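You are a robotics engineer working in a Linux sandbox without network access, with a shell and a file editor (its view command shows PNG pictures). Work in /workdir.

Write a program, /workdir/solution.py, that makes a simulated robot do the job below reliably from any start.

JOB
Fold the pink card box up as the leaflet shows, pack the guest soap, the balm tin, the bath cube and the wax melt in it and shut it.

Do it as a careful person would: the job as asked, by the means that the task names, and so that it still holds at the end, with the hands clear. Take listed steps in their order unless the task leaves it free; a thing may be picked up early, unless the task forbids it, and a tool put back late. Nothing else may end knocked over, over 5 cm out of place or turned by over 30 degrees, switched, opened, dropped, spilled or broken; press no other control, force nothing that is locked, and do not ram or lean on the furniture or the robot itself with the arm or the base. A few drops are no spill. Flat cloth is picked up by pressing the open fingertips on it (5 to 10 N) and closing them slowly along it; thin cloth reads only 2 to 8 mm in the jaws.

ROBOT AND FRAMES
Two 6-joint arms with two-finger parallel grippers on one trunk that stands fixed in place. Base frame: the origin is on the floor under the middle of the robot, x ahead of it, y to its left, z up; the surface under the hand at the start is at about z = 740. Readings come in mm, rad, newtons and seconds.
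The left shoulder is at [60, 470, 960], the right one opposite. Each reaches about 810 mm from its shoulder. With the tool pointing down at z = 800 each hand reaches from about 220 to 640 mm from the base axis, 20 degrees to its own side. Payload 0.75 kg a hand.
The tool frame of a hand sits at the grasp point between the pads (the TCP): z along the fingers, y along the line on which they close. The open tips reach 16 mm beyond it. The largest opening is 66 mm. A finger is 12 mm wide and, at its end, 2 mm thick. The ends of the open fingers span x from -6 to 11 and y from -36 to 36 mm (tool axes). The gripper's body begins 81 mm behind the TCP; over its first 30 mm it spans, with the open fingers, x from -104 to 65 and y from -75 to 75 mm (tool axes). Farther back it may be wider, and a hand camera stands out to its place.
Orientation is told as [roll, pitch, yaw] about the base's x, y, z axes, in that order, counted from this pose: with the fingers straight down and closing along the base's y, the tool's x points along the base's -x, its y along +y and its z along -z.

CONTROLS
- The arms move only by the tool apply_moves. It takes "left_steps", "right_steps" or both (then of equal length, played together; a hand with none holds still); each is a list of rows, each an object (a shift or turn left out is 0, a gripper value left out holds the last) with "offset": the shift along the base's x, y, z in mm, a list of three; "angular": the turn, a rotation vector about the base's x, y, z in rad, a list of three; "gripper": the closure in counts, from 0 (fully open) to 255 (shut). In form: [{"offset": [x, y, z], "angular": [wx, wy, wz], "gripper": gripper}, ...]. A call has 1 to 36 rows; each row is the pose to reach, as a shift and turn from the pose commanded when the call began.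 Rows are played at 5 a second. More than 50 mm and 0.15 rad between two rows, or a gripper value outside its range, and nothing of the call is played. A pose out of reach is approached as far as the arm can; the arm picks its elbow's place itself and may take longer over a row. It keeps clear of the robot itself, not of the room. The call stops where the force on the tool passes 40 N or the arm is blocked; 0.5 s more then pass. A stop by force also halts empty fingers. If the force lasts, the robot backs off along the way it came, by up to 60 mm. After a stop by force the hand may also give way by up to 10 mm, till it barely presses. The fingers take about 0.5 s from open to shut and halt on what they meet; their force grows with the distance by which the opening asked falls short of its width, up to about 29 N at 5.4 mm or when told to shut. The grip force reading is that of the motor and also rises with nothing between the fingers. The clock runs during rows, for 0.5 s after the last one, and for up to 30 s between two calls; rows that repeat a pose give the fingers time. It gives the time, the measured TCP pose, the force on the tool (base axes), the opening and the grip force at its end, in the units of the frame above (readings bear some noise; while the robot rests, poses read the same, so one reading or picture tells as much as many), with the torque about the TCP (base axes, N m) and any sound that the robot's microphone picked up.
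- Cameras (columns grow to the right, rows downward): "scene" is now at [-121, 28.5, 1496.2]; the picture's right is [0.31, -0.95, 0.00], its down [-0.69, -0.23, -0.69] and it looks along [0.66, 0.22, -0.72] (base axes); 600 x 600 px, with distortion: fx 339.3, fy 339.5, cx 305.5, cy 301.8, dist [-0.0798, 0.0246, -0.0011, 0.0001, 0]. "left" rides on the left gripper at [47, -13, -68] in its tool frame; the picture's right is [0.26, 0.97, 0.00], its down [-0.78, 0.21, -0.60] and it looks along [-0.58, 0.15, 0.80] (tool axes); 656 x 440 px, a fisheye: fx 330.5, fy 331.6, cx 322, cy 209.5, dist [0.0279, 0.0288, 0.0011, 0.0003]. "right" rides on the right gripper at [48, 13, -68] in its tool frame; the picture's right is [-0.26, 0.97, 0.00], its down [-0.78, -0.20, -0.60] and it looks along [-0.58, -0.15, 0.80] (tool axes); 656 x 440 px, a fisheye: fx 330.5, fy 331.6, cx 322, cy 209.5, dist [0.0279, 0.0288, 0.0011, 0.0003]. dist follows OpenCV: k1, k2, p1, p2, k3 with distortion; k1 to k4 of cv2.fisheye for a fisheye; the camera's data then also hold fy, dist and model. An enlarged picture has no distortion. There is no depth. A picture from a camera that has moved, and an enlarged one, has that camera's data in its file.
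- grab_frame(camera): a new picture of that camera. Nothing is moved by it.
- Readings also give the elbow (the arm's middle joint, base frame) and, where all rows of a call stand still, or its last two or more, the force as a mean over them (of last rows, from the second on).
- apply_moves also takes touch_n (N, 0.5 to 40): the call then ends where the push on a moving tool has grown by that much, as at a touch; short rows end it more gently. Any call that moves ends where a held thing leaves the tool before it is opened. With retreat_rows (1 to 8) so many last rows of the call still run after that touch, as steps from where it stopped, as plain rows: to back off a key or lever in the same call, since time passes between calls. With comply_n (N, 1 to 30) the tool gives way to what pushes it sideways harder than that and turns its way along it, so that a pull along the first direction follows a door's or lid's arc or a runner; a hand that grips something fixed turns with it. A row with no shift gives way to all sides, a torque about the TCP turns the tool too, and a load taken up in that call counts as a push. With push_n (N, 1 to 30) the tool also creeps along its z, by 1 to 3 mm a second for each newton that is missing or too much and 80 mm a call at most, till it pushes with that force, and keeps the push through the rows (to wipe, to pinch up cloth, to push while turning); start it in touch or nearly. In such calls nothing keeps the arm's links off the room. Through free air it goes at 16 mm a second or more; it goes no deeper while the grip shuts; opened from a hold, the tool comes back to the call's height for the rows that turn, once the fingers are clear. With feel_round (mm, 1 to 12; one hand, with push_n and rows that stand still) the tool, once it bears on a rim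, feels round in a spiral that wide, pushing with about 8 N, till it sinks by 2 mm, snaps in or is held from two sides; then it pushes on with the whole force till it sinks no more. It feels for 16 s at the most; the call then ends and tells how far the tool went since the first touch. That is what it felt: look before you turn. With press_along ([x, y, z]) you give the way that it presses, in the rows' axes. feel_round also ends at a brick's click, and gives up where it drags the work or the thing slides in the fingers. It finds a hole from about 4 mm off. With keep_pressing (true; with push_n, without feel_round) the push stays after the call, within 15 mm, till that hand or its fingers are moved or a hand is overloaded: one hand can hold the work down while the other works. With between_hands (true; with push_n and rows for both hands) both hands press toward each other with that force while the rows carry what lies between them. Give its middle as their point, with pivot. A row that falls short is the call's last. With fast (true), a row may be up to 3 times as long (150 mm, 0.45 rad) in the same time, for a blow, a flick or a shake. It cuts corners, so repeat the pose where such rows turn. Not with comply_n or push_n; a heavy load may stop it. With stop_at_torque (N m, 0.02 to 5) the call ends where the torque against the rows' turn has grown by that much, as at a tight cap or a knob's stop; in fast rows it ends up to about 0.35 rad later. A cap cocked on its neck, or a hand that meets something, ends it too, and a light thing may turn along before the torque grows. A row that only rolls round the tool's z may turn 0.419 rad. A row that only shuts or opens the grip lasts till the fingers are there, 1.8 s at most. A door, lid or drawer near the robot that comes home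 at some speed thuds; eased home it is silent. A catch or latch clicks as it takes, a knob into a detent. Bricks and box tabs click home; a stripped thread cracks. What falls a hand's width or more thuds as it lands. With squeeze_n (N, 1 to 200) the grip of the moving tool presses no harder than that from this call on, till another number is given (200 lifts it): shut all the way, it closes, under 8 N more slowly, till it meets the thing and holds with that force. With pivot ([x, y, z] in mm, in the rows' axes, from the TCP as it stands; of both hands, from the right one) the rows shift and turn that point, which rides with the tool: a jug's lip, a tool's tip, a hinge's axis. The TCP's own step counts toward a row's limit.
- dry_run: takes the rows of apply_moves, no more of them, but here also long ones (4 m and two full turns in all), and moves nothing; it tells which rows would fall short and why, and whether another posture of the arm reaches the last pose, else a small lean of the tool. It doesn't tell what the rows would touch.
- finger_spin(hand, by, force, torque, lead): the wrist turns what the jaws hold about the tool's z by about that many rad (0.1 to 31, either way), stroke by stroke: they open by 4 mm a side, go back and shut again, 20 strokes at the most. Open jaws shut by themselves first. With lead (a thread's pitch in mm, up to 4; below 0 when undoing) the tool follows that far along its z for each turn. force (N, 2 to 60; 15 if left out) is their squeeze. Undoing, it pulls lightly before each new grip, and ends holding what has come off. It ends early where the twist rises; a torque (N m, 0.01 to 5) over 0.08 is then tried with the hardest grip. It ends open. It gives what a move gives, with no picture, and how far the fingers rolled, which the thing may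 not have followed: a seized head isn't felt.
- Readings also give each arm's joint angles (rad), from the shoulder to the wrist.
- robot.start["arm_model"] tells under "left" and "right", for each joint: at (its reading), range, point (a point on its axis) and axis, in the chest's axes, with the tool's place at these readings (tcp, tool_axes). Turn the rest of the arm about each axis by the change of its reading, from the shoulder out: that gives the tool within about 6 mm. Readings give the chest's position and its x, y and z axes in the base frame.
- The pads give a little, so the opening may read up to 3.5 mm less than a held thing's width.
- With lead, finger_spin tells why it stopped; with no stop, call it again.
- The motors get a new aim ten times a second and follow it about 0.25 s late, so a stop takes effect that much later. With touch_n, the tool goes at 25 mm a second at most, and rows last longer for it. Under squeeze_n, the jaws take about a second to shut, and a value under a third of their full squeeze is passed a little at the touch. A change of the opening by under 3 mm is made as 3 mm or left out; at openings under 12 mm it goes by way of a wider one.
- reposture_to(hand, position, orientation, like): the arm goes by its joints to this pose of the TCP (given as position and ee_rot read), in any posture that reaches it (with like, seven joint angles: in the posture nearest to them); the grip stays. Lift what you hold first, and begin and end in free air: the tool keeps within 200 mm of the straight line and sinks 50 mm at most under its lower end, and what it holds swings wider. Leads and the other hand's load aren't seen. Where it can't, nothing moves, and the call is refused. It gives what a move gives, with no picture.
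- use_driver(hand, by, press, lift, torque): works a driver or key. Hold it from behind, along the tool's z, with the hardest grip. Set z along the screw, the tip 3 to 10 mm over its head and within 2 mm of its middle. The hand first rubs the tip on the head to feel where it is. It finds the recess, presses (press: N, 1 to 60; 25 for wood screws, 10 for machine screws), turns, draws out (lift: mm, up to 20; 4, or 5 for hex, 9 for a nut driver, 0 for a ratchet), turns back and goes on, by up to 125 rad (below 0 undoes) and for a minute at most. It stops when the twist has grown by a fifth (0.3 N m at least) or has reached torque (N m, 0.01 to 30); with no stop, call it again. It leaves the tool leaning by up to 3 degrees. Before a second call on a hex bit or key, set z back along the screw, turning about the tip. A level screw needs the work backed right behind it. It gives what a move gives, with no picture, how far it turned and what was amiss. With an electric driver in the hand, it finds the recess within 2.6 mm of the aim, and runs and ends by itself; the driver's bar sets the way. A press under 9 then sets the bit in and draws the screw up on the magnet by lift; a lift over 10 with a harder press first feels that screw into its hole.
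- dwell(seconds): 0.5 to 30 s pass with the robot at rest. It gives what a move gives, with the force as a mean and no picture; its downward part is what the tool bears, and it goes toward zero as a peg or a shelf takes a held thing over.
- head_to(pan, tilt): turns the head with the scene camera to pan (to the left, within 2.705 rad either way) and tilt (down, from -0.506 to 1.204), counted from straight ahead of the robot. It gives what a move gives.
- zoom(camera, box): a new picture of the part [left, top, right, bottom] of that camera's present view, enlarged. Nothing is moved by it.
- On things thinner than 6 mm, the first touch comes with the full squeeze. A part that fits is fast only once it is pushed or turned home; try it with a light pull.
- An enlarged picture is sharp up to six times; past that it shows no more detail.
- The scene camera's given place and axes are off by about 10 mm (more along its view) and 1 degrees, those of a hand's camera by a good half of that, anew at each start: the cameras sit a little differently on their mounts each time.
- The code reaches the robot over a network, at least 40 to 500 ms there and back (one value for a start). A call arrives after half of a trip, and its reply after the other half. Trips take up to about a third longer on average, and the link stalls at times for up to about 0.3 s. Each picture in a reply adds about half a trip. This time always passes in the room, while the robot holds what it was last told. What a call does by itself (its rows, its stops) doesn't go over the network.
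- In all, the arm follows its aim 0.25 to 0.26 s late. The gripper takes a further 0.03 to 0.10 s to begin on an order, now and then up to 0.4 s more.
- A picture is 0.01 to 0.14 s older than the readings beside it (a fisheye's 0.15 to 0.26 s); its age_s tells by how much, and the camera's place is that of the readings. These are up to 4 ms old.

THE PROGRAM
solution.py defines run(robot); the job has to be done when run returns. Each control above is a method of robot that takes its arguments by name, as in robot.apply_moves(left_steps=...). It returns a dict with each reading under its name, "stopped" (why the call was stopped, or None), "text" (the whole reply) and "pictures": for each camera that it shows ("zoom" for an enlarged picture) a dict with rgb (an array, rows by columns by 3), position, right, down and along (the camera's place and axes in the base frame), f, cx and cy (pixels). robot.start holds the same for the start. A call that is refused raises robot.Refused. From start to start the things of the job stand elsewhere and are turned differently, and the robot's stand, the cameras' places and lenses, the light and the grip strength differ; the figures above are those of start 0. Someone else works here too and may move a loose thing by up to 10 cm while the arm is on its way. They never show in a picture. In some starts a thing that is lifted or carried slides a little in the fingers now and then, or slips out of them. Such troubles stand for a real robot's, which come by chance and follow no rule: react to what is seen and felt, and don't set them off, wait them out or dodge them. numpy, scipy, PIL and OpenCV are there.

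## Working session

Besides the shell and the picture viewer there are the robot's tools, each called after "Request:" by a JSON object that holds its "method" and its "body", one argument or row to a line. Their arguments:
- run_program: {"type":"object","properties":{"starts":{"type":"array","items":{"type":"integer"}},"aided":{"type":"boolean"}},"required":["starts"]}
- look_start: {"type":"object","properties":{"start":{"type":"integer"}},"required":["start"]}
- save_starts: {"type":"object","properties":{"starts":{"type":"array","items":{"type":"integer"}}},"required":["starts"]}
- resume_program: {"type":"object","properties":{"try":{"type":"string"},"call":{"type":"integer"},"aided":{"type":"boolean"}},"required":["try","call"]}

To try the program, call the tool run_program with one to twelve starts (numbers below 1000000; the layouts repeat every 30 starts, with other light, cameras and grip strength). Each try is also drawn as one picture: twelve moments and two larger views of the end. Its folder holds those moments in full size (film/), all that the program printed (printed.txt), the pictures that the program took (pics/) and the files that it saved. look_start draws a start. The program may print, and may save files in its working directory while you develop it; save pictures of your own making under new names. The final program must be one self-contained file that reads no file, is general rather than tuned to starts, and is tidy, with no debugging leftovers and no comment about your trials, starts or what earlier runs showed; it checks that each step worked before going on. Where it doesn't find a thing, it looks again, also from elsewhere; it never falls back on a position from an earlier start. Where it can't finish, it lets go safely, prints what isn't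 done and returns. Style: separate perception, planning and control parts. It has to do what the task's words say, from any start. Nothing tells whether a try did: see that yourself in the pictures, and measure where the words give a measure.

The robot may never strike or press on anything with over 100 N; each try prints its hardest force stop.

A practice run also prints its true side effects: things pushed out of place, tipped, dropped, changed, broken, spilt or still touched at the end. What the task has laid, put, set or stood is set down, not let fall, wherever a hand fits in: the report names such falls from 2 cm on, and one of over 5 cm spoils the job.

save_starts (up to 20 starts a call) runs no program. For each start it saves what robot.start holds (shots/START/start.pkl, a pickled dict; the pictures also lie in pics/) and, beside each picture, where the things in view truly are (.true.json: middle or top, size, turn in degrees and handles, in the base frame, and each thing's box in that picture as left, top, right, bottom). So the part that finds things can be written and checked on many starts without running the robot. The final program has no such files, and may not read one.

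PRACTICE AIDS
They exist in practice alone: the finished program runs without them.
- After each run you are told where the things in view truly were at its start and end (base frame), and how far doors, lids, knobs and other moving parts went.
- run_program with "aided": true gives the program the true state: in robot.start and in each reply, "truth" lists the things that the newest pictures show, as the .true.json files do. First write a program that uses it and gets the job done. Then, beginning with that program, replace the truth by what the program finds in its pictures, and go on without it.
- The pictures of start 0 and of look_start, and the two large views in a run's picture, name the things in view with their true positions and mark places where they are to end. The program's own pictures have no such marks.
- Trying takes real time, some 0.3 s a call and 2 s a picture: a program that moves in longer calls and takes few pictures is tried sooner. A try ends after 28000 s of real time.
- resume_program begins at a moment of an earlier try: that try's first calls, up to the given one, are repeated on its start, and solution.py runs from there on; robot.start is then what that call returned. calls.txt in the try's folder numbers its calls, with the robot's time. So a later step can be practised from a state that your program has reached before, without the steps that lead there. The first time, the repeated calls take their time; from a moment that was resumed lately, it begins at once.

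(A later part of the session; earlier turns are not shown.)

```bash
cd /workdir && cat plan.py
```

```text
from carton import *
'## Planning: the shape of the hand, and poses on the carton'
PAD_MIDDLE=2.
'# The edge and the top of the plate that the arms stand on.'
PLATE_X,PLATE_Z=176.,843.
BODY=np.vstack([box_points(*spans) for spans in (((-22,20),(-77,77),(-102,-77)),((-43,12),(-22,22),(-150,-90)),((-120,-62),(-25,25),(-145,-98)),((38,65),(-15,15),(-97,-60)),((-43,25),(-36,36),(-215,-145)))])
def finger_shape(heights,count):
    """Points on the pad and the back of a finger, which tapers over its last 66 mm."""
    taper=np.minimum(heights/66,1)
    return np.array([(x,y,TIP-height) for height,t in zip(heights,taper) for x in np.linspace(-5-25*t,7+20*t,count) for y in (6.5*t,2+25*t)])
FINGER=finger_shape(np.linspace(0,89,12),3)
FINE_FINGER=finger_shape(np.linspace(0,59.4,41),9)
def finger_points(pose,finger,shape=FINE_FINGER): return (shape+[0,pose[2]/2,0])*[1,finger,1]@pose[1].T+pose[0]
def hand_points(pose,without_tips=0):
    shape=FINGER[FINGER[:,2]<=TIP-without_tips]
    return np.vstack([finger_points(pose,1,shape),finger_points(pose,-1,shape),BODY@pose[1].T+pose[0]])
def off_plate(points): return np.maximum(points[...,0]-PLATE_X,points[...,2]-PLATE_Z)
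def leaning(lean,azimuth,yaw):
    """Tool axes with the wrist leaning toward the azimuth."""
    return spin(lean,(-sin(azimuth),cos(azimuth),0))@spin(yaw)@DOWNWARD
PARKED={'left':(np.array([320,430,950.]),leaning(10,90,0)),'right':(np.array([330,-450,930.]),leaning(15,-90,0))}
def fingertip_at(point,R,opening=0,finger=0): return point-R@[PAD_MIDDLE,finger*opening/2,TIP],R,opening
def touching(point,R):
    """The shut fingertips rest on a level surface at this point."""
    lowest=min(R[2]@[x-PAD_MIDDLE,y,0] for x in (-6,10) for y in (-2,2))
    return fingertip_at(point-lowest*UP,R)
def carried(pose,old,new):
    """The pose that goes along with a carton that is moved."""
    R=new.axes@old.axes.T
    return new.centre+R@(pose[0]-old.centre),R@pose[1],pose[2]
def gap(carton,name,points,beyond=0):
    """How far the points stay off the panel's outer face."""
    local=carton.local(name,points); outline=np.array(PANELS[name][3])
    over=((local[:,:2]>=outline.min(0)-beyond)&(local[:,:2]<=outline.max(0)+beyond)).all(1)
    return -HALF_CARD-local[over,2].max() if over.any() else np.inf
def pushing(carton,name,place,R,opening=0,finger=0,off=0):
    """A finger (both, if 0) bears on the panel's outer face."""
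    pose=fingertip_at(carton.at(name,place),R,opening,finger)
    points=np.vstack([finger_points(pose,each) for each in ([finger] if finger else [-1,1])])
    return shifted(pose,(gap(carton,name,points)-off)*carton.normal(name))
def pinching(carton,name,place,pointing,flip):
    """The jaws lie on both faces of a panel and point as nearly as they can in the given way."""
    normal=carton.normal(name)
    return fingertip_at(carton.at(name,place),tool(pointing-normal*(pointing@normal),flip*normal))
def from_front(carton,slope,lean,flip):
    """Tool axes that point back and down, closing in the plane of the lid's swing."""
    return tool(carton.axes@[tan(lean),-cos(slope),-sin(slope)],flip*carton.axes@[0,-sin(slope),cos(slope)])
def viewing(target,yaw,dip,bank):
    """The hand's camera looks at the target."""
    R=spin(yaw)@turn(np.radians([bank,dip,0]))@DOWNWARD
    return target-R@([47,0,-68]+235*unit([-0.45,0,0.89])),R,OPEN
def gripping(foot,height,yaw,lean,flip,opening):
    """On a treat that stands on this point, with the wrist leaning toward the yaw and the jaws closing across it."""
    along=spin(yaw)[:,0]
    return fingertip_at(foot+(0.3*height+7*sin(lean))*UP,tool(-tan(lean)*along-UP,flip*cross(along,UP)),opening)
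'## Planning: the strokes that bend the creases'
'# Card springs back, so each crease is bent well past the angle at which it is to rest.'
class Fork:
    """The jaws slide over the lifted edge of a panel, take it by its faces and turn it."""
    WIDTHS={'far side':51.2,'near side':51.2,'flap':41.9,'inner wall':48.8}
    DEPTH=32
    def __init__(s,name,along,start,lean,flip):
        s.name,s.along,s.start,s.lean,s.flip=name,along,start,lean,flip
    def bent(s,carton,angle):
        if s.name=='inner wall': return carton.bent_to(FRONT,angle*np.array([0.3,0.35,0.35]))
        return carton.bent({s.name:angle})
    def axes(s,carton):
        """Out from the crease, along it and across the card."""
        x,y=PANELS[s.name][2]
        return np.array([[x,y,0],[-y,x,0],UP])@carton.frame(s.name)[0].T
    def edge(s,carton): return carton.at(s.name,on_panel(s.name,s.WIDTHS[s.name],s.along))
    def pose(s,carton,opening=0,across=0):
        out,along,normal=s.axes(carton); R=tool(-cos(s.lean)*out-sin(s.lean)*along,s.flip*normal)
        return fingertip_at(s.edge(carton)-s.DEPTH*out+across*normal+UP,R,opening)
    def arc(s,carton,first,last,step=12): return [s.pose(s.bent(carton,angle)) for angle in sweep(first,last,step)]
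    def approach(s,carton):
        """With open jaws, till the lower finger lies under the edge."""
        bent=s.bent(carton.tilted(0),s.start); slope=s.axes(bent)[0]
        pose=shifted(s.pose(bent,OPEN,OPEN/2-2),s.edge(carton)-s.edge(bent)-UP)
        lowest=min(finger_points(pose,finger)[:,2].min() for finger in (1,-1))
        pose=shifted(pose,max(0,TABLE+1.5-lowest)/slope[2]*slope); out=(s.DEPTH*cos(s.start)+10)*unit(slope*[1,1,0])
        return [shifted(pose,out+40*UP),shifted(pose,out),pose]
def scoop_stroke(carton,slant):
    """A pad lifts the flap's edge, by friction while it lies flat and from below once it stands off the table.

    The first pose lies beside the edge."""
    edge=[*on_panel('flap',41.9,-30)[:2],-HALF_CARD]; inward=carton.axes[:,1]
    height=carton.at('flap',edge)[2]-TABLE; back,lid,flap=carton.angles_of(BACK) if height>=7 else (0,0,0)
    tilts,depth,push,down=((5,5),0,12,4*UP) if height<7 else ((slant,30),min(12,height-1),8,0*UP)
    def pose(rise):
        lifted=carton.bent_to(BACK,(back+(12-back)*np.tanh(rise/16),lid+rise,flap)); tilt=np.interp(rise,[0,16],tilts)
        R=tool(sin(tilt)*inward-cos(tilt)*UP,inward)
        return fingertip_at(lifted.at('flap',edge)+depth*R[:,2],R,OPEN,-1)
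    rises=(60-lid)*np.linspace(0,1,11)**1.4; beside=shifted(pose(0),-(9+depth*tilts[0]/30)*inward)
    loads=np.outer(np.interp(rises,[0,20],[push,12]),inward)
    return [beside,*map(pose,rises)],[-down,loads[0]-down,*loads[1:]]
def side_stroke(carton,name,lean,swing,roll):
    """The shut fingertips press a raised side over onto the base."""
    R=leaning(lean,carton.yaw+swing,carton.yaw+roll); angles=sweep(min(carton.angles[name],95),159)
    def pose(angle,off=0): return pushing(carton.bent({name:angle}),name,[PANELS[name][2][0]*np.interp(angle,[50,100],[144,136.5]),25,0],R,off=off)
    loads=[np.interp(angle,[angles[0],100,135,150],[0,8,10,21])*carton.bent({name:angle}).normal(name) for angle in angles]
    return [pose(angles[0],10)]+[pose(angle) for angle in angles],loads
def ear_stroke(carton,name,last,out,pointing,flip):
    """The jaws take an ear from above and swing it round.

    A front ear is got over the slot by leaning its side out, a back ear over the lid's corner by a pull upward.
    Keys: ear, side, rise of the hand and load upward."""
    side=PANELS[name][0]; place=[PANELS[side][2][0]*131.5,PANELS[name][2][1]*(78.2+out),0]
    first,upright=carton.angles[name],min(carton.angles[side],89); leant=min(upright-4,80)
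    keys=[(first,upright,0,0)]
    if 'front' in name: keys+=[(max(first,55),leant,2,0),(110,leant,2,0)]
    elif first<20: keys+=[(first+5,upright,4,7),(25,upright,4,7),(50,upright,2,0)]
    keys+=[(last,upright,2,0),(last,upright,2,0),(last-50,upright,2,0)]; states=keys[:1]+through(keys,13)
    path=[shifted(pinching(carton.bent_to((name,side),state),name,place,pointing,flip),state[2]*UP) for state in states]
    return path,[state[3]*UP for state in states]
def roll_stroke(carton,lean,flip):
    """The inner finger curls the front over the ears, the outer one stands the wall up, and both close on it.

    A front that is curled already is stood up by the outer finger from the start.
    Keys: the three creases, tilt of the hand, slack of the outer finger, loads back and down, and the inner finger's place."""
    now=carton.angles_of(FRONT)
    keys=np.array([(*now,42,60,0,0,31),(*now,42,60,0,0,31),(60,48,14,42,40,5,3,33),(82,55,22,38,20,2,6,38),(88,68,30,20,14,1,6,41),(89,84,33,5,8,1,6,43),(89,95,42,-4,4,1,7,44),(89,95,60,-8,1,0,9,44),(90,75,105,-8,-6,-3,0,42)])
    keys[2:-1,:3]=np.maximum(keys[2:-1,:3],np.minimum(now,(90,95,60)))
    if now[2]>35: keys[1:-1,4]=0
    def pose(state,off=0):
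        bent=carton.bent_to(FRONT,state); tilt,slack=state[3:5]; R=from_front(carton,90-tilt,lean,-flip); closing=-flip*R[:,1]
        wide=pushing(bent,'inner wall',on_panel('inner wall',state[7]),R,OPEN,-flip,off)
        spare=gap(bent,'front wall',finger_points(wide,flip),np.interp(tilt,[-8,5],[4,150]))-slack
        too_low=(TABLE+9-finger_points(wide,flip)[:,2].min())/max(0.3,closing[2])
        spare=np.clip(max(spare/max(0.3,closing@bent.normal('front wall')),too_low),0,OPEN)
        return shifted(wide,closing*spare/2,OPEN-spare)
    states=[keys[1]]+[a+(b-a)*t for a,b in zip(keys[1:],keys[2:]) for t in shares(2)]
    return [pose(keys[0],10)]+[pose(state) for state in states],[carton.axes@[0,-state[5],-state[6]] for state in states]
def rocking(carton,grip):
    """A grip on the double wall, with the wrist leaning out and then in."""
    along,ahead=carton.axes.T[:2]; closing,pointing=grip[1].T[1:]
    upright=tool(pointing-ahead*(pointing@ahead),np.sign(closing@ahead)*ahead)
    return [fingertip_at(grip[0]+grip[1]@[PAD_MIDDLE,0,TIP],spin(tilt,along)@upright) for tilt in (-6,6)]
def pull_stroke(carton,with_flap,slack,lean,flip):
    """The jaws take the flap and crease the lid and the back wall by a pull; then they may fold the flap.

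    Keys: back wall, lid, flap, and loads ahead and up."""
    back,lid,flap=carton.angles_of(BACK); fork=Fork('flap',0,0,lean,flip)
    keys=[(back,max(lid,45-back-flap),flap,0,0),(18,52,slack,2,6),(45,40,slack,1,8),(72,24,slack,1,9)]
    keys+=[(30,68,slack,1,-4),(22,16,105,0,0),(36,30,58,0,0)] if with_flap else [(32,28,slack,0,0)]
    start=carton.bent_to(BACK,keys[0]); states=through(keys,12)
    ready=shifted(fork.pose(start,OPEN,OPEN/2-5),fork.edge(carton)-fork.edge(start))
    return [ready]+[fork.pose(carton.bent_to(BACK,state)) for state in [keys[0]]+states],[carton.axes@[0,*state[3:]] for state in states]
def wing_stroke(carton,name,whole,lean,flip):
    """The jaws take a wing by its end and turn it; then they may lay the lid on the table and press the wing over.

    Keys: the lid's rise (%), wing, roll and lean of the hand, opening, and loads inward and down."""
    sign=PANELS[name][2][0]; place=[sign*122,-244.6,0]; back,lid,now=carton.angles_of([*BACK[:2],name])
    lift=max(0,54-back-lid) if back+lid>30 else 0; lid+=lift
    def pose(state):
        rise,angle,roll,slant,opening=state[:5]
        bent=carton.bent({'back wall':back*max(0,0.013*rise-0.3),'lid':lid*rise/100,name:angle}); axes=bent.bent({name:roll}).frame(name)[0]
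        R=tool(axes@[-sign*sin(slant),cos(slant),0],flip*axes[:,2])
        return pushing(bent,name,place,R,opening,-flip) if opening else fingertip_at(bent.at(name,place),R)
    keys=[(100,now,now,lean,0,0,0),(100,95,95,lean,0,0,0)]
    if whole: keys+=[(0,105,105,100,0,0,4),(0,120,120,103,0,1,6),(0,125,112,103,12,4,10),(0,135,102,100,24,4,13),(0,148,95,97,30,3,15),(0,162,92,95,30,3,20),(0,162,92,95,30,3,20),(0,125,90,95,30,0,0),(0,92,90,95,34,0,0)]
    else: keys+=[(100,115,115,lean,0,0,0),(100,62,62,lean,0,0,0)]
    states=through(keys,14); lifted=carton.bent({'lid':lid})
    ready=shifted(pose(keys[0]),carton.at(name,place)-lifted.at(name,place)+min(13,2*lift)*lifted.normal(name),44)
    return [ready]+[pose(state) for state in [keys[0]]+states],[carton.axes@[-sign*state[5],0,-state[6]] for state in states]
def swing_stroke(carton,lean,roll):
    """The shut fingertips push low on the lid till it hangs over the box.

    Keys: back wall, lid, slope of the hand, and loads ahead and up."""
    keys=[(*carton.angles_of(BACK[:2]),20,0,0),(45,38,22,4,1),(77,42,26,5,-1),(89,47,30,6,-3),(89,63,35,4,-5)]
    def pose(state,off=0):
        level,down=cos(state[2]),sin(state[2])
        R=tool(carton.axes@[sin(lean)*level,cos(lean)*level,-down],carton.axes@[0,down,level])@spin(roll)
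        return pushing(carton.bent_to(BACK[:2],state),'lid',on_panel('lid',72,-45*np.radians(lean)),R,off=off)
    states=through(keys,8)
    return [pose(keys[0],6)]+[pose(state) for state in states],[carton.axes@[0,*state[3:]] for state in states]
def tuck_stroke(carton,lean,flip):
    """One finger folds the flap in and then meets the front wall, while the other presses the lid down flush.

    Keys: back wall, lid, flap, and loads back and down."""
    keys=[(*carton.angles_of(BACK),0,3),(88,65,70,3,3),(88,66,88,7,3),(88,68,106,10,3),(88,74,106,10,4),(88,80,104,10,5)]
    def folding(state):
        bent=carton.bent_to(BACK,state)
        poses=[pushing(bent,'flap',on_panel('flap',27),from_front(carton,slope,lean,flip),38,-flip) for slope in range(90,40,-2)]
        return min(poses,key=lambda pose:abs(gap(bent,'lid',finger_points(pose,flip),20)))
    def pressing(angle,slope): return pushing(carton.bent_to(BACK,(88,angle)),'lid',on_panel('lid',120),from_front(carton,slope,lean,flip),38,flip)
    path=[folding(state) for state in keys]+[pressing(81,75),pressing(84,90),pressing(92,92)]
    return path,[carton.axes@[0,-back,-down] for *_,back,down in keys+[(0,5),(0,5),(0,8)]]
'## Planning: the choice of stations, postures and routes'
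FLIPS=(1,-1)
ROLLS=(0,90,180,270)
LIFTS=(0,30,60,100,150)
SLOTS={'guest soap':(-40,-33),'balm tin':(40,-30),'bath cube':(40,27),'wax melt':(-40,27)}
def front_station(room):
    """Where the left hand reaches the sides and the front, between the robot, the tray and the leaflet."""
    yaw=35 if room.edge>275 else 30; ahead,left,_=Carton((0,0),yaw).surface().max(0)
    return Carton((min(max(room.edge+100,375),room.leaflet-ahead-4),min(-40,room.tray_right-left-12)),yaw)
def back_station(room):
    """Where the right hand reaches the back wall, the wings and the flap."""
    return Carton((410,min(0,room.tray_right-150)),-22)
class Planner:
    """Chooses among the ways to hold the hand the one that keeps best clear."""
    def __init__(s,arms): s.arms=arms; s.obstacles=np.zeros((0,3))
    def margin(s,hand,poses,tree,floor):
        arm=s.arms[hand]; postures=[arm.joints_for(pose) for pose in poses]
        if np.abs(np.diff(postures,axis=0)).max()>2: return -100
        worst=min(30,150*min(map(arm.chain.room,postures)))
        for pose in poses:
            if worst<=floor: break
            points=hand_points(pose,without_tips=20); nearest=tree.query(points,distance_upper_bound=40)[0].min()
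            worst=min(worst,2*off_plate(points).min(),2.5*(points[-len(BODY):,2].min()-TABLE-3),1.5*(nearest-4))
        return worst
    def best(s,hand,options,poses_for,cost,avoid=()):
        """The option whose poses keep farthest from joint limits and obstacles, less its cost."""
        tree=cKDTree(np.vstack([s.obstacles,hand_points(s.arms[OTHER[hand]].goal()),*avoid])); top,chosen=-np.inf,None
        for price,option in sorted((cost(*option),option) for option in options):
            floor=max(top+price,-3)
            if floor>=30: break
            margin=s.margin(hand,poses_for(*option),tree,floor)
            if margin>floor: top,chosen=margin-price,option
        if chosen is None: raise Setback(f'the {hand} hand has no room')
        log('  plan',hand,chosen,'margin %.0f'%(top+cost(*chosen)))
        return chosen
    def route(s,hand,end,carton,other_pose):
        """How far to rise before a free move and to come down after it, so that the hand keeps clear."""
        arm=s.arms[hand]; start=arm.goal(); tree=cKDTree(np.vstack([s.obstacles,hand_points(other_pose)])); top,chosen=-np.inf,None
        for lifts in sorted(product(LIFTS,LIFTS),key=sum):
            first,last=(arm.joints_for(shifted(pose,lift*UP)) for pose,lift in zip((start,end),lifts))
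            if any(lift and arm.chain.room(q)<0.05 for lift,q in zip(lifts,(first,last))): continue
            postures=np.linspace(first,last,int(np.abs(last-first).max()/0.15)+8)
            points=np.stack([hand_points((*arm.true_pose(q),max(start[2],end[2])))[::2] for q in postures])
            nearest=np.min([carton.distance(points),tree.query(points,distance_upper_bound=40)[0],points[...,2]-TABLE,off_plate(points)+15],0)
            from_ends=np.minimum(*(np.linalg.norm(points-points[i],axis=2) for i in (0,-1)))
            score=(nearest-np.minimum(22,8+0.25*from_ends)).min()
            if score>top: top,chosen=score,lifts
            if top>0: break
        if top<-4: log('  !! route',hand,chosen,round(top))
        return chosen
    def tour(s,hand,blank):
        """Poses from which the hand's camera sees the blank, in postures that differ as much as they can."""
        arm=s.arms[hand]; tree=cKDTree(s.obstacles); middle=15 if hand=='left' else -135; poses=[]
        for yaw,dip,bank,x,y in product(range(-180,180,30),(-10,10,30),(-30,0,30),(-60,40),(-60,60)):
            pose=viewing(blank.at('base',[x,middle+y,0]),yaw,dip,bank); points=hand_points(pose)
            if arm.room_at(pose)>0.2 and points[:,0].min()>PLATE_X-20 and points[:,2].min()>TABLE+70 and tree.query(points,distance_upper_bound=70)[0].min()>60: poses.append(pose)
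        postures=np.array([arm.joints_for(pose) for pose in poses]); chosen=[postures[:,5].argmax()]
        for _ in range(9): chosen.append(np.linalg.norm(postures[:,None]-postures[chosen],axis=2).min(1).argmax())
        return [poses[i] for i in sorted(chosen[:6],key=lambda i:postures[i,5])+chosen[6:]]
    def overlook(s,place,carton):
        """A pose from which the left hand's camera sees the table round this place."""
        def pose(yaw,dip): return viewing(place+40*UP,yaw,dip,0)
        return pose(*s.best('left',product(range(-90,91,30),(10,25)),lambda *option:[pose(*option)]*2,lambda yaw,dip:-0.1*dip,[carton.surface()]))
    def press(s,hand,spots,avoid=(),headroom=70,then=lambda pose:[]):
        """A pose for the shut fingertips on one of the spots, the first ones preferred."""
        outward=90 if hand=='left' else -90
        def pose(i,lean,swing,roll): return touching(spots[i]+HALF_CARD*UP,leaning(lean,outward+swing,outward+swing+roll))
        options=[option for option in product(range(len(spots)),(0,20,30,38),(-60,-30,0,30,60),ROLLS) if option[1] or not option[2]]
        return pose(*s.best(hand,options,lambda *option:[pose(*option),shifted(pose(*option),headroom*UP),*then(pose(*option))],lambda i,lean,*_:2*i+0.09*lean,avoid))
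    def fork(s,hand,carton,name,alongs,starts,last,later=()):
        """A grip on the lifted edge that can turn the panel to its last angle and follow it into the later states."""
        def poses(*option):
            fork=Fork(name,*option)
            return fork.approach(carton)+fork.arc(carton.tilted(0),fork.start,last,25)+[fork.pose(state) for state in later]
        return Fork(name,*s.best(hand,product(alongs,starts,range(-35,36,7),FLIPS),poses,lambda along,start,lean,flip:0.14*abs(lean)+0.35*start))
    def stroke(s,hand,make,options,cost,entry=lambda pose:[]):
        """The best of the strokes that make gives for these options."""
        def poses(*option):
            path=make(*option)[0]
            return entry(path[0])+path[::2]
        return make(*s.best(hand,options,poses,cost))
    def scoop(s,carton):
        return s.stroke('right',partial(scoop_stroke,carton),product((30,20,12,5)),lambda slant:-0.4*slant)
    def side(s,carton,name):
        return s.stroke('left',partial(side_stroke,carton,name),product((10,20),(90,60,30),range(0,360,30)),lambda lean,swing,roll:0.17*lean-0.05*swing)
    def ear(s,hand,carton,name,last):
        away=unit((carton.at(name,on_panel(name,0))-s.arms[hand].chain.shoulder)*[1,1,0])
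        def make(out,lean,swing,flip): return ear_stroke(carton,name,last,out,tan(lean)*spin(swing)@away-UP,flip)
        options=product((45,34),(0,10,20,30),range(-120,121,40),FLIPS)
        return s.stroke(hand,make,options,lambda out,lean,swing,flip:0.26*lean+0.02*abs(swing)-0.5*(out-45),lambda pose:[backed(pose,45,30),opened(pose,30)])
    def roll(s,carton):
        return s.stroke('left',partial(roll_stroke,carton),product((-20,-10,0,10,20),FLIPS),lambda lean,flip:0.35*abs(lean),lambda pose:[shifted(pose,70*UP)])
    def wall_grip(s,carton,goal):
        """A pinch on the locked front wall that can take the box to the goal."""
        def pose(lean,flip): return pinching(carton,'front wall',[0,103.5,3.5],carton.axes@[tan(lean),0,-1],flip)
        return pose(*s.best('left',product((0,-15,15),FLIPS),lambda *option:[pose(*option),carried(pose(*option),carton,goal)],lambda lean,flip:0.17*abs(lean)))
    def pull(s,carton,with_flap):
        options=product((0,10,20,30),(-30,-15,0,15,30),FLIPS)
        return s.stroke('right',partial(pull_stroke,carton,with_flap),options,lambda slack,lean,flip:0.17*abs(lean)+0.2*abs(slack-carton.angles['flap']))
    def wing(s,carton,name,whole):
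        leans=(18,25,35) if sum(carton.angles_of(BACK[:2]))>30 else (60,80,100)
        return s.stroke('right',partial(wing_stroke,carton,name,whole),product(leans,FLIPS),lambda lean,flip:-0.1*lean,lambda pose:[backed(pose,45)])
    def swing(s,carton):
        def cost(lean,roll): return 0.17*abs(lean)-3*min(12,carton.distance(hand_points(swing_stroke(carton,lean,roll)[0][0],30)).min())
        return s.stroke('right',partial(swing_stroke,carton),product((-45,-30,-15),(240,270,300)),cost)
    def tuck(s,carton):
        """A pose that holds the front wall down, and the lean and flip with which the same hand then tucks the flap in."""
        def holding(*way): return touching(carton.at('base',[0,78,53]),from_front(carton,42,*way))
        hanging=carton.bent_to(BACK,(88,55,50))
        way=s.best('left',product((-15,0,15),FLIPS),lambda *way:[holding(*way)]+tuck_stroke(hanging,*way)[0][::2],lambda lean,flip:0.17*abs(lean))
        return holding(*way),way
    def transfer(s,carton,name,treats):
        """The poses at which a treat is picked up and put down in its slot."""
        *sides,height=TREATS[name]; foot,yaw=treats[name]; slot=carton.at('base',[*SLOTS[name],HALF_CARD])
        others=[place+box_points(*[(-side/2,side/2) for side in TREATS[other][:2]],(0,TREATS[other][2]),6)@spin(angle).T for other,(place,angle) in treats.items() if other!=name]
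        tree=cKDTree(np.vstack([carton.surface(),*others]))
        def poses(turned,facing,lean,flip):
            width=sides[0 if turned%180==90 else 1]
            return gripping(foot,height,yaw+turned,lean,flip,min(OPEN,width+22)),gripping(slot,height,carton.yaw+facing,lean,flip,width+10)
        def cost(turned,facing,lean,flip):
            pick,put=poses(turned,facing,lean,flip); tips=np.vstack([finger_points(pose,finger) for pose in (pick,put) for finger in FLIPS])
            return 0.4*lean+put[2]/2-4*min(6,tree.query(tips)[0].min())
        turns=[turned for turned in range(0,360,30 if name=='balm tin' else 90) if turned%180!=90 or sides[0]<52]
        options=product(turns,(90,180),(0,10,20),FLIPS)
        return poses(*s.best('left',options,lambda *option:[shifted(pose,rise*UP) for pose in poses(*option) for rise in (0,70)],cost,[tree.data]))
```

```bash
cd /workdir && cat geo.py carton.py dev.py xp.py sel.sh l.sh
```

```text
from functools import partial
from itertools import product
import cv2
import numpy as np
from scipy.ndimage import gaussian_filter1d,map_coordinates
from scipy.optimize import least_squares
from scipy.spatial import cKDTree
'## Geometry: mm, N and, except for joints and rotation vectors, degrees'
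'# A pose of a hand is (position, axes, opening).'
UP=np.array([0.,0.,1.])
DOWNWARD=np.diag([-1.,1.,-1.])
HANDS=('left','right')
OTHER={'left':'right','right':'left'}
OPEN=66.
TIP=16.
TABLE=740.
class Setback(Exception):
    """A step did not go as planned."""
def sin(degrees): return np.sin(np.radians(degrees))
def cos(degrees): return np.cos(np.radians(degrees))
def tan(degrees): return np.tan(np.radians(degrees))
def wrap(degrees): return (degrees+180)%360-180
def unit(vector): return np.asarray(vector,float)/np.linalg.norm(vector)
def cross(a,b): return np.array([a[1]*b[2]-a[2]*b[1],a[2]*b[0]-a[0]*b[2],a[0]*b[1]-a[1]*b[0]])
def turn(vector): return cv2.Rodrigues(np.asarray(vector,float))[0]
def spin(degrees,axis=UP): return turn(np.radians(degrees)*np.asarray(axis))
def turn_vector(R):
    vector=0.5*np.array([R[2,1]-R[1,2],R[0,2]-R[2,0],R[1,0]-R[0,1]]); sine=np.linalg.norm(vector)
    angle=np.arctan2(sine,0.5*(np.trace(R)-1))
    if angle>3: return cv2.Rodrigues(R)[0].ravel()
    return vector*(angle/sine) if sine>1e-12 else vector
def tool(pointing,closing):
    """Tool axes from the way the fingers point and, roughly, the line on which they close."""
    z=unit(pointing); y=unit(closing-z*np.dot(closing,z))
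    return np.array([cross(y,z),y,z]).T
def shifted(pose,by,opening=None): return pose[0]+by,pose[1],pose[2] if opening is None else opening
def opened(pose,opening): return pose[0],pose[1],min(opening,OPEN)
def backed(pose,distance,opening=None): return shifted(pose,-distance*pose[1][:,2],opening)
def between(first,last,share):
    return first[0]+(last[0]-first[0])*share,turn(turn_vector(last[1]@first[1].T)*share)@first[1],first[2]+(last[2]-first[2])*share
def shares(count): return np.arange(1,count+1)/count
def through(keys,step):
    """States on the way from the first key through the others, at most a step apart."""
    keys=np.array(keys,float)
    return [a+(b-a)*t for a,b in zip(keys,keys[1:]) for t in shares(int(np.abs(b-a).max()/step)+1)]
def sweep(first,last,step=12): return np.linspace(first,last,int(abs(last-first)/step)+2)
def rectangle(length,width): return np.array([(1,1),(-1,1),(-1,-1),(1,-1)])*(length/2,width/2)
def box_points(x,y,z,gap=14):
    grid=np.stack(np.meshgrid(*[sweep(*span,gap) for span in (x,y,z)],indexing='ij'),-1)
    shell=np.ones(grid.shape[:3],bool); shell[1:-1,1:-1,1:-1]=False
    return grid[shell]
_log=None
def log(*a):
    global _log
    if _log is None: _log=open('log.txt','w'); np.set_printoptions(suppress=True,precision=1,linewidth=200)
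    print(*a,file=_log,flush=True)
from geo import *
'## The things of the job'
"# The carton's frame lies in the middle of its base: x toward the far side, y toward the front wall."
HALF_CARD=1.4
def mirrored(points): return [(-x,y) for x,y in points[::-1]]
def symmetric(points): return points+mirrored(points)
def panels():
    """Each panel's parent, a point of its crease, the way out from the crease and its outline, all in the flat blank."""
    table={'base':(None,(0,-132.6),(0,1),symmetric([(96.5,-81.5),(96.5,81.5)])),
     'front wall':('base',(0,81.5),(0,1),symmetric([(97.5,81.5),(97.5,132.5)])),
     'wall top':('front wall',(0,132.5),(0,1),symmetric([(94,132.5),(93.7,139.5)])),
     'inner wall':('wall top',(0,139.5),(0,1),symmetric([(93.7,139.5),(92,188.3),(71,188.3),(69,191.2),(37,191.2),(35,188.3)])),
     'back wall':('base',(0,-81.5),(0,-1),symmetric([(96.5,-132.6),(96.5,-81.5)])),
     'lid':('back wall',(0,-132.6),(0,-1),symmetric([(92,-285.7),(92,-132.6)])),
     'flap':('lid',(0,-285.7),(0,-1),symmetric([(76.5,-327.6),(87,-285.7)]))}
    for end,sign,flip in (('far',1,list),('near',-1,mirrored)):
        side=end+' side'
        table[side]=('base',(96.5*sign,0),(sign,0),flip([(96.5,-78.2),(147.7,-78.2),(147.7,78.2),(96.5,78.2)]))
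        table[end+' front ear']=(side,(123*sign,78.2),(0,1),flip([(99.5,78.2),(146,78.2),(146,118.5),(136.5,138),(99.5,138)]))
        table[end+' back ear']=(side,(123*sign,-78.2),(0,-1),flip([(99.5,-136),(136,-136),(146,-116),(146,-78.2),(99.5,-78.2)]))
        table[end+' wing']=('lid',(92*sign,-224),(sign,0),flip([(92,-278),(135.5,-262),(135.5,-186),(123,-163),(112,-149),(102,-141.5),(92,-139)]))
    return table
PANELS=panels()
FRONT=('front wall','wall top','inner wall')
LOCKED={'front wall':90,'wall top':80,'inner wall':100}
CORNERS=('near side','far side','near front ear','far front ear')
BACK=('back wall','lid','flap')
TRAY=(300,130)
TRAY_FLOOR=746.
TREATS={'guest soap':(60,40,22),'balm tin':(42,42,19),'bath cube':(38,38,24),'wax melt':(50,36,18)}
def on_panel(name,out,along=0):
    """A place on a panel, measured from its crease."""
    _,point,way,_=PANELS[name]
    return [point[0]+out*way[0]-along*way[1],point[1]+out*way[1]+along*way[0],0]
def top_of(name):
    length,width,_=TREATS[name]
    if name=='balm tin': return np.array([(cos(a),sin(a)) for a in range(0,360,20)])*width/2
    return rectangle(length,width)
class Carton:
    """Where the carton lies and how far each crease is bent.

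    The base's own angle lifts the front about the lid's crease."""
    def __init__(s,place,yaw,angles=None):
        s.place=np.array(place[:2],float); s.yaw=yaw; s.angles=angles or dict.fromkeys(PANELS,0.)
        s.frames={None:(spin(yaw),np.array([*s.place,TABLE+HALF_CARD]))}
        s.axes,s.centre=s.frame('base')
    def moved(s,place,yaw): return Carton(place,yaw,s.angles)
    def bent(s,angles): return Carton(s.place,s.yaw,{**s.angles,**angles})
    def bent_to(s,names,angles): return s.bent(dict(zip(names,angles)))
    def tilted(s,angle): return s.bent({'base':angle})
    def angles_of(s,names): return tuple(s.angles[name] for name in names)
    def toward(s,other,share): return s.moved(s.place+share*(other.place-s.place),s.yaw+share*wrap(other.yaw-s.yaw))
    def is_near(s,other,distance,angle): return np.linalg.norm(s.place-other.place)<distance and abs(wrap(s.yaw-other.yaw))<angle
    def frame(s,name):
        """The turn and shift that take a panel from the flat blank to where it is."""
        if name not in s.frames:
            parent,point,out,_=PANELS[name]; R,shift=s.frame(parent)
            point=np.array([*point,0.]); fold=spin(s.angles[name],(out[1],-out[0],0))
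            s.frames[name]=R@fold,shift+R@(point-fold@point)
        return s.frames[name]
    def at(s,name,points):
        R,shift=s.frame(name)
        return np.asarray(points,float)@R.T+shift
    def local(s,name,points):
        R,shift=s.frame(name)
        return (points-shift)@R
    def normal(s,name):
        """Out of the panel's inner face."""
        return s.frame(name)[0][:,2]
    def faces(s,eye):
        """The corners of each panel's face that is turned to the eye."""
        return [s.at(name,[(x,y,side) for x,y in outline]) for name,(*_,outline) in PANELS.items() for side in [np.sign(s.local(name,eye)[2])*HALF_CARD]]
    def distance(s,points):
        """From each point to the nearest panel, taken as a rectangle."""
        nearest=np.inf
        for name,(*_,outline) in PANELS.items():
            local=s.local(name,points); local[...,:2]-=np.clip(local[...,:2],np.min(outline,0),np.max(outline,0))
            nearest=np.minimum(nearest,(local*local).sum(-1))
        return np.sqrt(nearest)-HALF_CARD
    def surface(s,names=tuple(PANELS)[1:]):
        """Points all over these panels."""
        points=[]
        for name in names:
            outline=np.float32(PANELS[name][3]); grid=product(*[sweep(a,b,10) for a,b in zip(outline.min(0),outline.max(0))])
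            points.append(s.at(name,[(x,y,0) for x,y in grid if cv2.pointPolygonTest(outline,(float(x),float(y)),True)>-0.1]))
        return np.vstack(points)
    def raised_parts(s):
        points=s.surface()
        return points[points[:,2]>TABLE+9]
# dev only: call counting, checkpoints, truth
import pickle,os,glob,time,traceback
import job,vision
from job import *
NAMES={'right side':'near side','left side':'far side','right front ear':'near front ear','left front ear':'far front ear','right back ear':'near back ear','left back ear':'far back ear','right lid wing':'near wing','left lid wing':'far wing','lid flap':'flap'}
SHORT={'base':'tilt','front wall':'F','wall top':'T','inner wall':'I','back wall':'B','lid':'L','flap':'P',**{k:''.join(w[0] for w in k.split()) for k in PANELS if k[:3] in('far','nea')}}
PIVOT={'near wing':(-92.1,-209.3),'far wing':(92.1,-209.3)}
class Counted:
    def __init__(s,robot,n=0): s.robot=robot; s.n=n; s.start=robot.start; s.Refused=robot.Refused; s.truth=None; s.time=0; s.high={}; s.forces={}
    def __getattr__(s,k):
        f=getattr(s.robot,k)
        def g(**kw):
            s.n+=1; r=f(**kw); s.time=r.get('time_s',s.time)
            if k in('zoom','grab_frame'): s.truth=r.get('truth')
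            if k=='apply_moves' and 'left_contact_force' in r:
                s.forces={h:np.array(r[h+'_contact_force']) for h in HANDS}
                for h,f_ in s.forces.items():
                    size=np.linalg.norm(f_)
                    if size>31 and abs(size-s.high.get(h,0))>2: log(f'  F{s.n}{h[0]}={size:.0f}'); s.high[h]=size
                    if size<25: s.high[h]=0
            for l in r['text'].split('\n'):
                if k=='apply_moves' and not l.startswith(('left_','right_','time_s','chest','head pan','stops so far')) and 'joints allow' not in l and l: log('  text:',l[:200])
            return r
        return g
def from_truth(truth,old):
    """-> carton, names seen"""
    ang=dict(old.angles); P=[];Q=[]
    T={NAMES.get(t['name'][14:],t['name'][14:]):t for t in truth if t['name'].startswith('pink card box')}
    for k,t in T.items():
        if 'now' in t: ang[k]=t['now']
    c=Carton((0,0),0,{**ang,'base':0})
    for k,t in T.items():
        if k=='': P.append(c.centre); Q.append(t['centre'])
        elif 'pivot' in t and (PANELS[k][0]=='base' or PANELS[k][0] in T): P.append(c.at(PANELS[k][0],[*PIVOT.get(k,PANELS[k][1]),0])); Q.append(t['pivot'])
    if len(P)<4: return old.bent(ang),set(T)
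    P=np.array(P,float)-c.centre;Q=np.array(Q,float); U,_,V=np.linalg.svd((Q-Q.mean(0)).T@(P-P.mean(0))); R=U@np.diag([1,1,np.linalg.det(U@V)])@V
    t=Q.mean(0)-R@P.mean(0); yaw=np.degrees(np.arctan2(R[1,0],R[0,0])); tilt=np.degrees(np.arcsin(R[2,1])); tilt=tilt if tilt>3.5 else 0
    c=Carton((0,0),yaw,{**ang,'base':tilt}); c=c.moved(t[:2]-c.centre[:2],yaw); c.lift=t[2]-c.centre[2]
    return c,set(T)
def show(c,old=None):
    return f"({c.place[0]:.0f},{c.place[1]:.0f},{c.yaw:.1f}) "+' '.join(f"{SHORT[k]}={v:.0f}" for k,v in c.angles.items() if abs(v-(old.angles[k] if old else 0))>2.4)
def differ(a,b,seen=()):
    d=a.place-b.place; dy=wrap(a.yaw-b.yaw)
    return (f"d({d[0]:.1f},{d[1]:.1f},{dy:.1f}) " if np.abs(d).max()>1.5 or abs(dy)>.7 else '')+' '.join(f"{SHORT[k]}{v-b.angles[k]:+.0f}" for k,v in a.angles.items() if (k in seen or k=='base') and abs(v-b.angles[k])>(3.5 if k in('lid','base') else 6))
class Sure:
    doubt=dict.fromkeys(PANELS,0); share=1
class DevEyes(Eyes):
    use_truth=False; gauge=None; last=None; true=None
    def close_view(s,*a):
        s.view=Eyes.close_view(s,*a); return s.view
    def settle(s,*a):
        c=Eyes.settle(s,*a); r=s.room
        log('  room edge',r.edge,'leaflet',r.leaflet,'tray',r.tray,r.tray_yaw,'right %.0f'%r.tray_right,show(c))
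        if s.robot.truth: s.gauge=(from_truth(s.robot.truth,c)[0],c); s.true=c; log('  gauge',differ(*s.gauge))
        return c
    def truly(s,expected):
        a,b=s.gauge; t,seen=from_truth(s.robot.truth,s.true.bent({k:expected.angles[k] for k in expected.angles if s.last is None or expected.angles[k]!=s.last.angles[k]}))
        s.true=t if len(seen)<3 else t.moved(b.place+spin(b.yaw-a.yaw)[:2,:2]@(t.place-a.place),t.yaw+b.yaw-a.yaw); return s.true,seen
    def track(s,expected,loose):
        if not hasattr(s,'fixed'): s.fixed={'base'}
        if type(s.robot.robot).__name__=='Fake': s.tracker=Sure(); return expected.bent({k:expected.angles[k]-4 for k in BACK[:2] if k in loose and 24<expected.angles[k]<28})
        t0=time.time()
        c=Eyes.track(s,expected,loose); note=('q%.2f'%s.tracker.share if s.tracker.share<.9 else '')+''.join(f' {SHORT[k]}~' for k in loose if s.tracker.doubt[k]>6 and len(loose)<9 and k not in FRONT)
        view=s.view; t=seen=None
        if s.robot.truth and s.gauge: t,seen=s.truly(expected)
        with open('looks.pkl','ab') as f: pickle.dump(dict(n=s.robot.n,picture={k:v for k,v in view.picture.items() if k!='rgb'},camera=view.camera,expected=expected,loose=dict(loose),fixed=set(s.fixed),true=t,seen=seen,got=c,hands={h:(*a.true_pose(a.q),a.width) for h,a in s.arms.items()}),f)
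        log('   ',s.robot.n,show(c,s.last),('ERR '+differ(c,t,seen) if t and differ(c,t,seen) else ''),note); s.last=c
        return c
def spy(s):
    if s.eyes.gauge: s.robot_.zoom(camera='scene',box=[150,150,450,450]); log('      spy',' '.join(f"{t['name'][14:]}={t['now']:.0f}" for t in s.robot_.truth if t['name'][14:] in(('back wall','lid','lid flap') if s.carton.angles['front wall']>80 else FRONT)))
job.Eyes=DevEyes
def link(j,robot): j.robot_=j.motion.robot=j.eyes.robot=robot
def run(robot,first=0,last=99,src=None,truth=False,spying=False):
    robot=Counted(robot); DevEyes.use_truth=truth
    if spying: job.spy=spy
    if isinstance(src,dict): n=int(os.getcwd().split('start')[-1]); run_,first=src[n]; src=f'{run_}_start{n}'
    if src:
        j=pickle.load(open(glob.glob(f'/workdir/runs/{src}*/ck_{first}.pkl')[0],'rb')); robot.n=j.n
        if isinstance(j.holding,set): j.holding={h:[(0,-55),(0,-45)] for h in j.holding}; j.station=(front_station(j.eyes.room),j.slide_blank)
    else: j=Job(robot)
    for i,step in enumerate([*j.steps(),None] if 0 else each(j)):
        if i<first: continue
        j.n=robot.n; link(j,None); j.eyes.view=j.eyes.tracker=None; pickle.dump(j,open(f'ck_{i}.pkl','wb')); link(j,robot)
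        log('==',i,'call',robot.n,'t',robot.time)
        if i==last or step is None: break
        try: step()
        except Unfinished as e: log('!! UNFINISHED',e); j.get_clear(); break
        except Exception: log(traceback.format_exc()); raise
def each(j):
    yield from j.steps()
    yield None
# experiment helpers
import sys; sys.path.insert(0,'/workdir')
from dev import *
def load(robot,src,step):
    robot=Counted(robot); j=pickle.load(open(glob.glob(f'/workdir/runs/{src}*/ck_{step}.pkl')[0],'rb')); robot.n=j.n; link(j,robot); return j
def peek(s,tag='',box=(200,170,400,370)):
    r=s.robot_.zoom(camera='scene',box=list(box)); t,seen=s.eyes.truly(s.carton); old=getattr(s,'peeked',None); s.peeked=t
    out=f'{tag} {show(t,old)}'
    for h,a in s.arms.items():
        d=(a.true_pose(a.q)[0]-a.goal()[0])@t.axes; f=s.robot_.forces.get(h,np.zeros(3))@t.axes
        out+=f' |{h[0]} lag {np.round(d).astype(int)} f {np.round(f).astype(int)}'
    log(out); return t
# sel.sh first last src truth spying
echo "import sys; sys.path.insert(0,'/workdir'); import dev
def run(robot): dev.run(robot,first=${1:-0},last=${2:-99},src=${3:-None},truth=${4:-False},spying=${5:-False})" > /workdir/solution.py
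# l.sh RUNGLOB [from step] [to step]
for d in $(ls -d /workdir/runs/$1*); do echo "#### $(basename $d)"
awk -v a=${2:-0} -v b=${3:-99} '/^== /{s=$2} s>=a && s<=b' $d/log.txt | grep -v "^  plan.*margin [1-3][0-9]$" | sed 's/^ *//; s/ call / c/; s/\.\([0-9]\)[0-9]\{3,\}/.\1/g; s/  */ /g; s/\[ /[/g; s/ \]/]/g' | tr '\n' '@' | sed 's/@\([^=]\)/ ; \1/g' | tr '@' '\n'; done
```

```bash
cd /workdir && bash l.sh 083_start36 8 10; bash l.sh 083_start35 9 9; bash l.sh 083_start34 9 9; bash l.sh 083_start37 0 9
```

```text
#### 083_start36
== 8 c117 t 302.9 ; 123 (366,-35,27.9) tilt=7 L=8  ; grip left 2.2 lag 1.2 ; 130 (367,-34,27.9) tilt=0 F=15 T=18 I=18 L=18 ERR d(1.8,0.3,-0.3)  ; 135 (366,-35,28.1) F=21 T=38 I=9 
== 9 c135 t 341.7 ; plan left (-10, 1) margin 8 ; 140 (367,-35,28.1) F=52 T=57 I=21 ERR I+9  ; text: stopped in row 3 (left hand): the held thing left the tool; the commanded pose is now the measured one ; text: stopped in row 4 (left hand): the held thing left the tool; the commanded pose is now the measured one ; !! SETBACK stopped in row 4 (left hand): the held thing left the tool; the commanded pose is now the measured one ; 149 (376,-54,28.0) F=48 T=61 I=29  ; plan left (1, 0, 0, 90) margin 5 ; 156 (376,-40,29.6) ERR T+23 I-23  ; plan right (0, 30, 60, 0) margin 6 ; 161 (376,-40,29.6) ERR T+24 I-23  ; 167 (376,-40,29.6) F=61 I=32 ERR T+23 I-22  ; width 9.6 ; width 9.9  ; width 10.6  ; width 10.6  ; width 10.6  ; 189 (377,-37,29.0) F=51 T=26 I=96 fs=90 ffe=90 nfe=90 ERR T-12 I+27 ffe+7 nfe+7  ; 193 (377,-37,29.0) F=60 T=48 fs=85 ERR T+9 I+25  ; F194l=32 ; text: left hand out of reach, approached as far as the arm can: row 1 (row 1: the arm can't take that pose from this posture; short by 0.0 mm and 0.07 rad) ; width 9.0 ; text: stopped in row 3 (left hand): the force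 on the tool passed its limit at 40 N (the readings are from after the stop); the commanded pose is now the measured one ; width 10.2  ; width 9.9  ; width 9.9  ; width 10.2  ; !! SETBACK the carton cannot be made out ; 226 (377,-29,29.3) F=51 T=26 I=80 fbe=-32  ; 229 (377,-29,29.3) ERR I+10 ffe+7 nfe+8  ; 232 (377,-29,29.3) F=64 T=48 ERR T+10 I+9  ; text: stopped in row 12 (left hand): the force on the tool passed its limit at 40 N (the readings are from after the stop); the commanded pose is now the measured one ; !! SETBACK stopped in row 12 (left hand): the force on the tool passed its limit at 40 N (the readings are from after the stop); the commanded pose is now the measured one ; 238 (380,-29,28.9) F=51 T=27 I=77  ; 241 (380,-29,28.9) ERR I+7 ffe+7 nfe+8  ; 244 (380,-29,28.9) F=59 T=39 ERR ffe+6  ; text: stopped in row 14 (left hand): the force on the tool passed its limit at 40 N (the readings are from after the stop); the commanded pose is now the measured one ; !! SETBACK stopped in row 14 (left hand): the force on the tool passed its limit at 40 N (the readings are from after the stop); the commanded pose is now the measured one ; 250 (381,-28,28.5) F=51 T=27  ; 253 (381,-28,28.5) ERR I+7 ffe+7 nfe+8  ; 256 (381,-28,28.5) F=62 T=39  ; F257l=37 ; F258l=35 ; text: left hand out of reach, approached as far as the arm can: row 1 (row 1: the arm can't take that pose from this posture; short by 0.0 mm and 0.07 rad) ; text: left hand out of reach, approached as far as the arm can: row 1 (row 1: the arm can't take that pose from this posture; short by 0.0 mm and 0.087 rad) ; text: left hand out of reach, approached as far as the arm can: row 1 (row 1: the arm can't take that pose from this posture; short by 0.0 mm and 0.087 rad) ; text: left hand out of reach, approached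 as far as the arm can: row 1 (row 1: the arm can't take that pose from this posture; short by 0.0 mm and 0.087 rad) ; width 40.3 ; F269l=35 ; width 40.6  ; text: stopped in row 3 (left hand): the force on the tool passed its limit at 40 N (the readings are from after the stop); the commanded pose is now the measured one ; width 38.4  ; width 38.1  ; width 37.4  ; 288 (398,-47,30.9) F=48 T=27 I=100 fbe=-29 ERR I+36 ffe+8 nfe+8  ; !! UNFINISHED locking the front wall
#### 083_start35
== 9 c159 t 371.3 ; plan left (-10, 1) margin 5 ; 164 (393,-52,35.0) F=55 T=54 I=19 ERR I+10  ; width 9.7 ; width 10.5  ; width 11.3  ; width 11.3  ; width 11.3  ; 186 (394,-50,34.4) F=72 T=84 I=104 fs=90 ffe=90 ns=88 nfe=90 ERR F-17 T+7  ; grip left 8.4 lag 2.5 ; text: heard: click, click ; width 9.0 heard: click, click ; 194 (392,-49,34.4) F=90 
#### 083_start34
== 9 c137 t 337.1 ; 142 (375,-60,29.4) F=51 T=55 I=21 ERR I+9  ; width 9.6 ; width 10.7  ; text: heard: click, click ; 152 (375,-59,29.2) F=74 T=80 I=100 fs=90 ffe=90 ns=89 nfe=90 ERR F-16 
#### 083_start37
== 0 c0 t 0 ; calibration [4.3 1. 1.6 2.8 1.3 1.6 1.1 2. 1.8 1. 1.4 1.3] ; room edge 255.0 leaflet 610.0 tray [493.5 227.6 748.] 176.0 right 152 (411,-72,0.1)  ; gauge d(-3.0,5.3,0.3) 
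== 1 c35 t 99.2 ; 40 (359,-56,24.4)  ; 45 (360,-59,29.5) 
== 2 c45 t 123.4 ; 48 (360,-61,29.6)  ; 55 (361,-61,29.6) L=3  ; 62 (361,-62,29.5) L=29 
== 3 c62 t 153.9 ; 68 (361,-60,29.4) tilt=6 L=6  ; grip left 7.1 lag 2.2 ; 78 (360,-71,29.2) tilt=-0 L=19 fs=56  ; 80 (359,-79,31.3) tilt=18 L=22 ERR nfe+20  ; grip right 3.7 lag 2.0 ; 89 (366,-84,29.6) tilt=-0 L=19 ns=56 ERR nfe+11 ns~ ; 91 (365,-85,29.7) ns=54 ERR nfe+11 ns~
== 4 c91 t 222.7 ; 95 (365,-85,29.7)  ; plan left (10, 90, 150) margin 8 ; text: left hand out of reach, approached as far as the arm can: row 1 (row 1: the arm would meet the robot's body; short by 12.0 mm and 0.0 rad) ; !! SETBACK a pose was out of reach ; 104 (364,-86,29.6)  ; 109 (363,-60,31.4)  ; 112 (363,-60,31.5)  ; F116l=33 ; 119 (364,-60,31.5) ns=82 nfe=-38 nbe=-36 nfe~
== 5 c119 t 284.7 ; 126 (364,-60,31.5) fs=83 ffe=-33 fbe=-35 
== 6 c126 t 300.4 ; !! SETBACK the left hand has no room ; 131 (363,-62,31.5)  ; 134 (363,-62,31.5)  ; !! SETBACK the left hand has no room ; 139 (361,-63,31.5) I=5  ; 142 (361,-63,31.5) ERR T-7  ; !! SETBACK the left hand has no room ; 147 (360,-64,31.4)  ; !! UNFINISHED folding the near front ear
```

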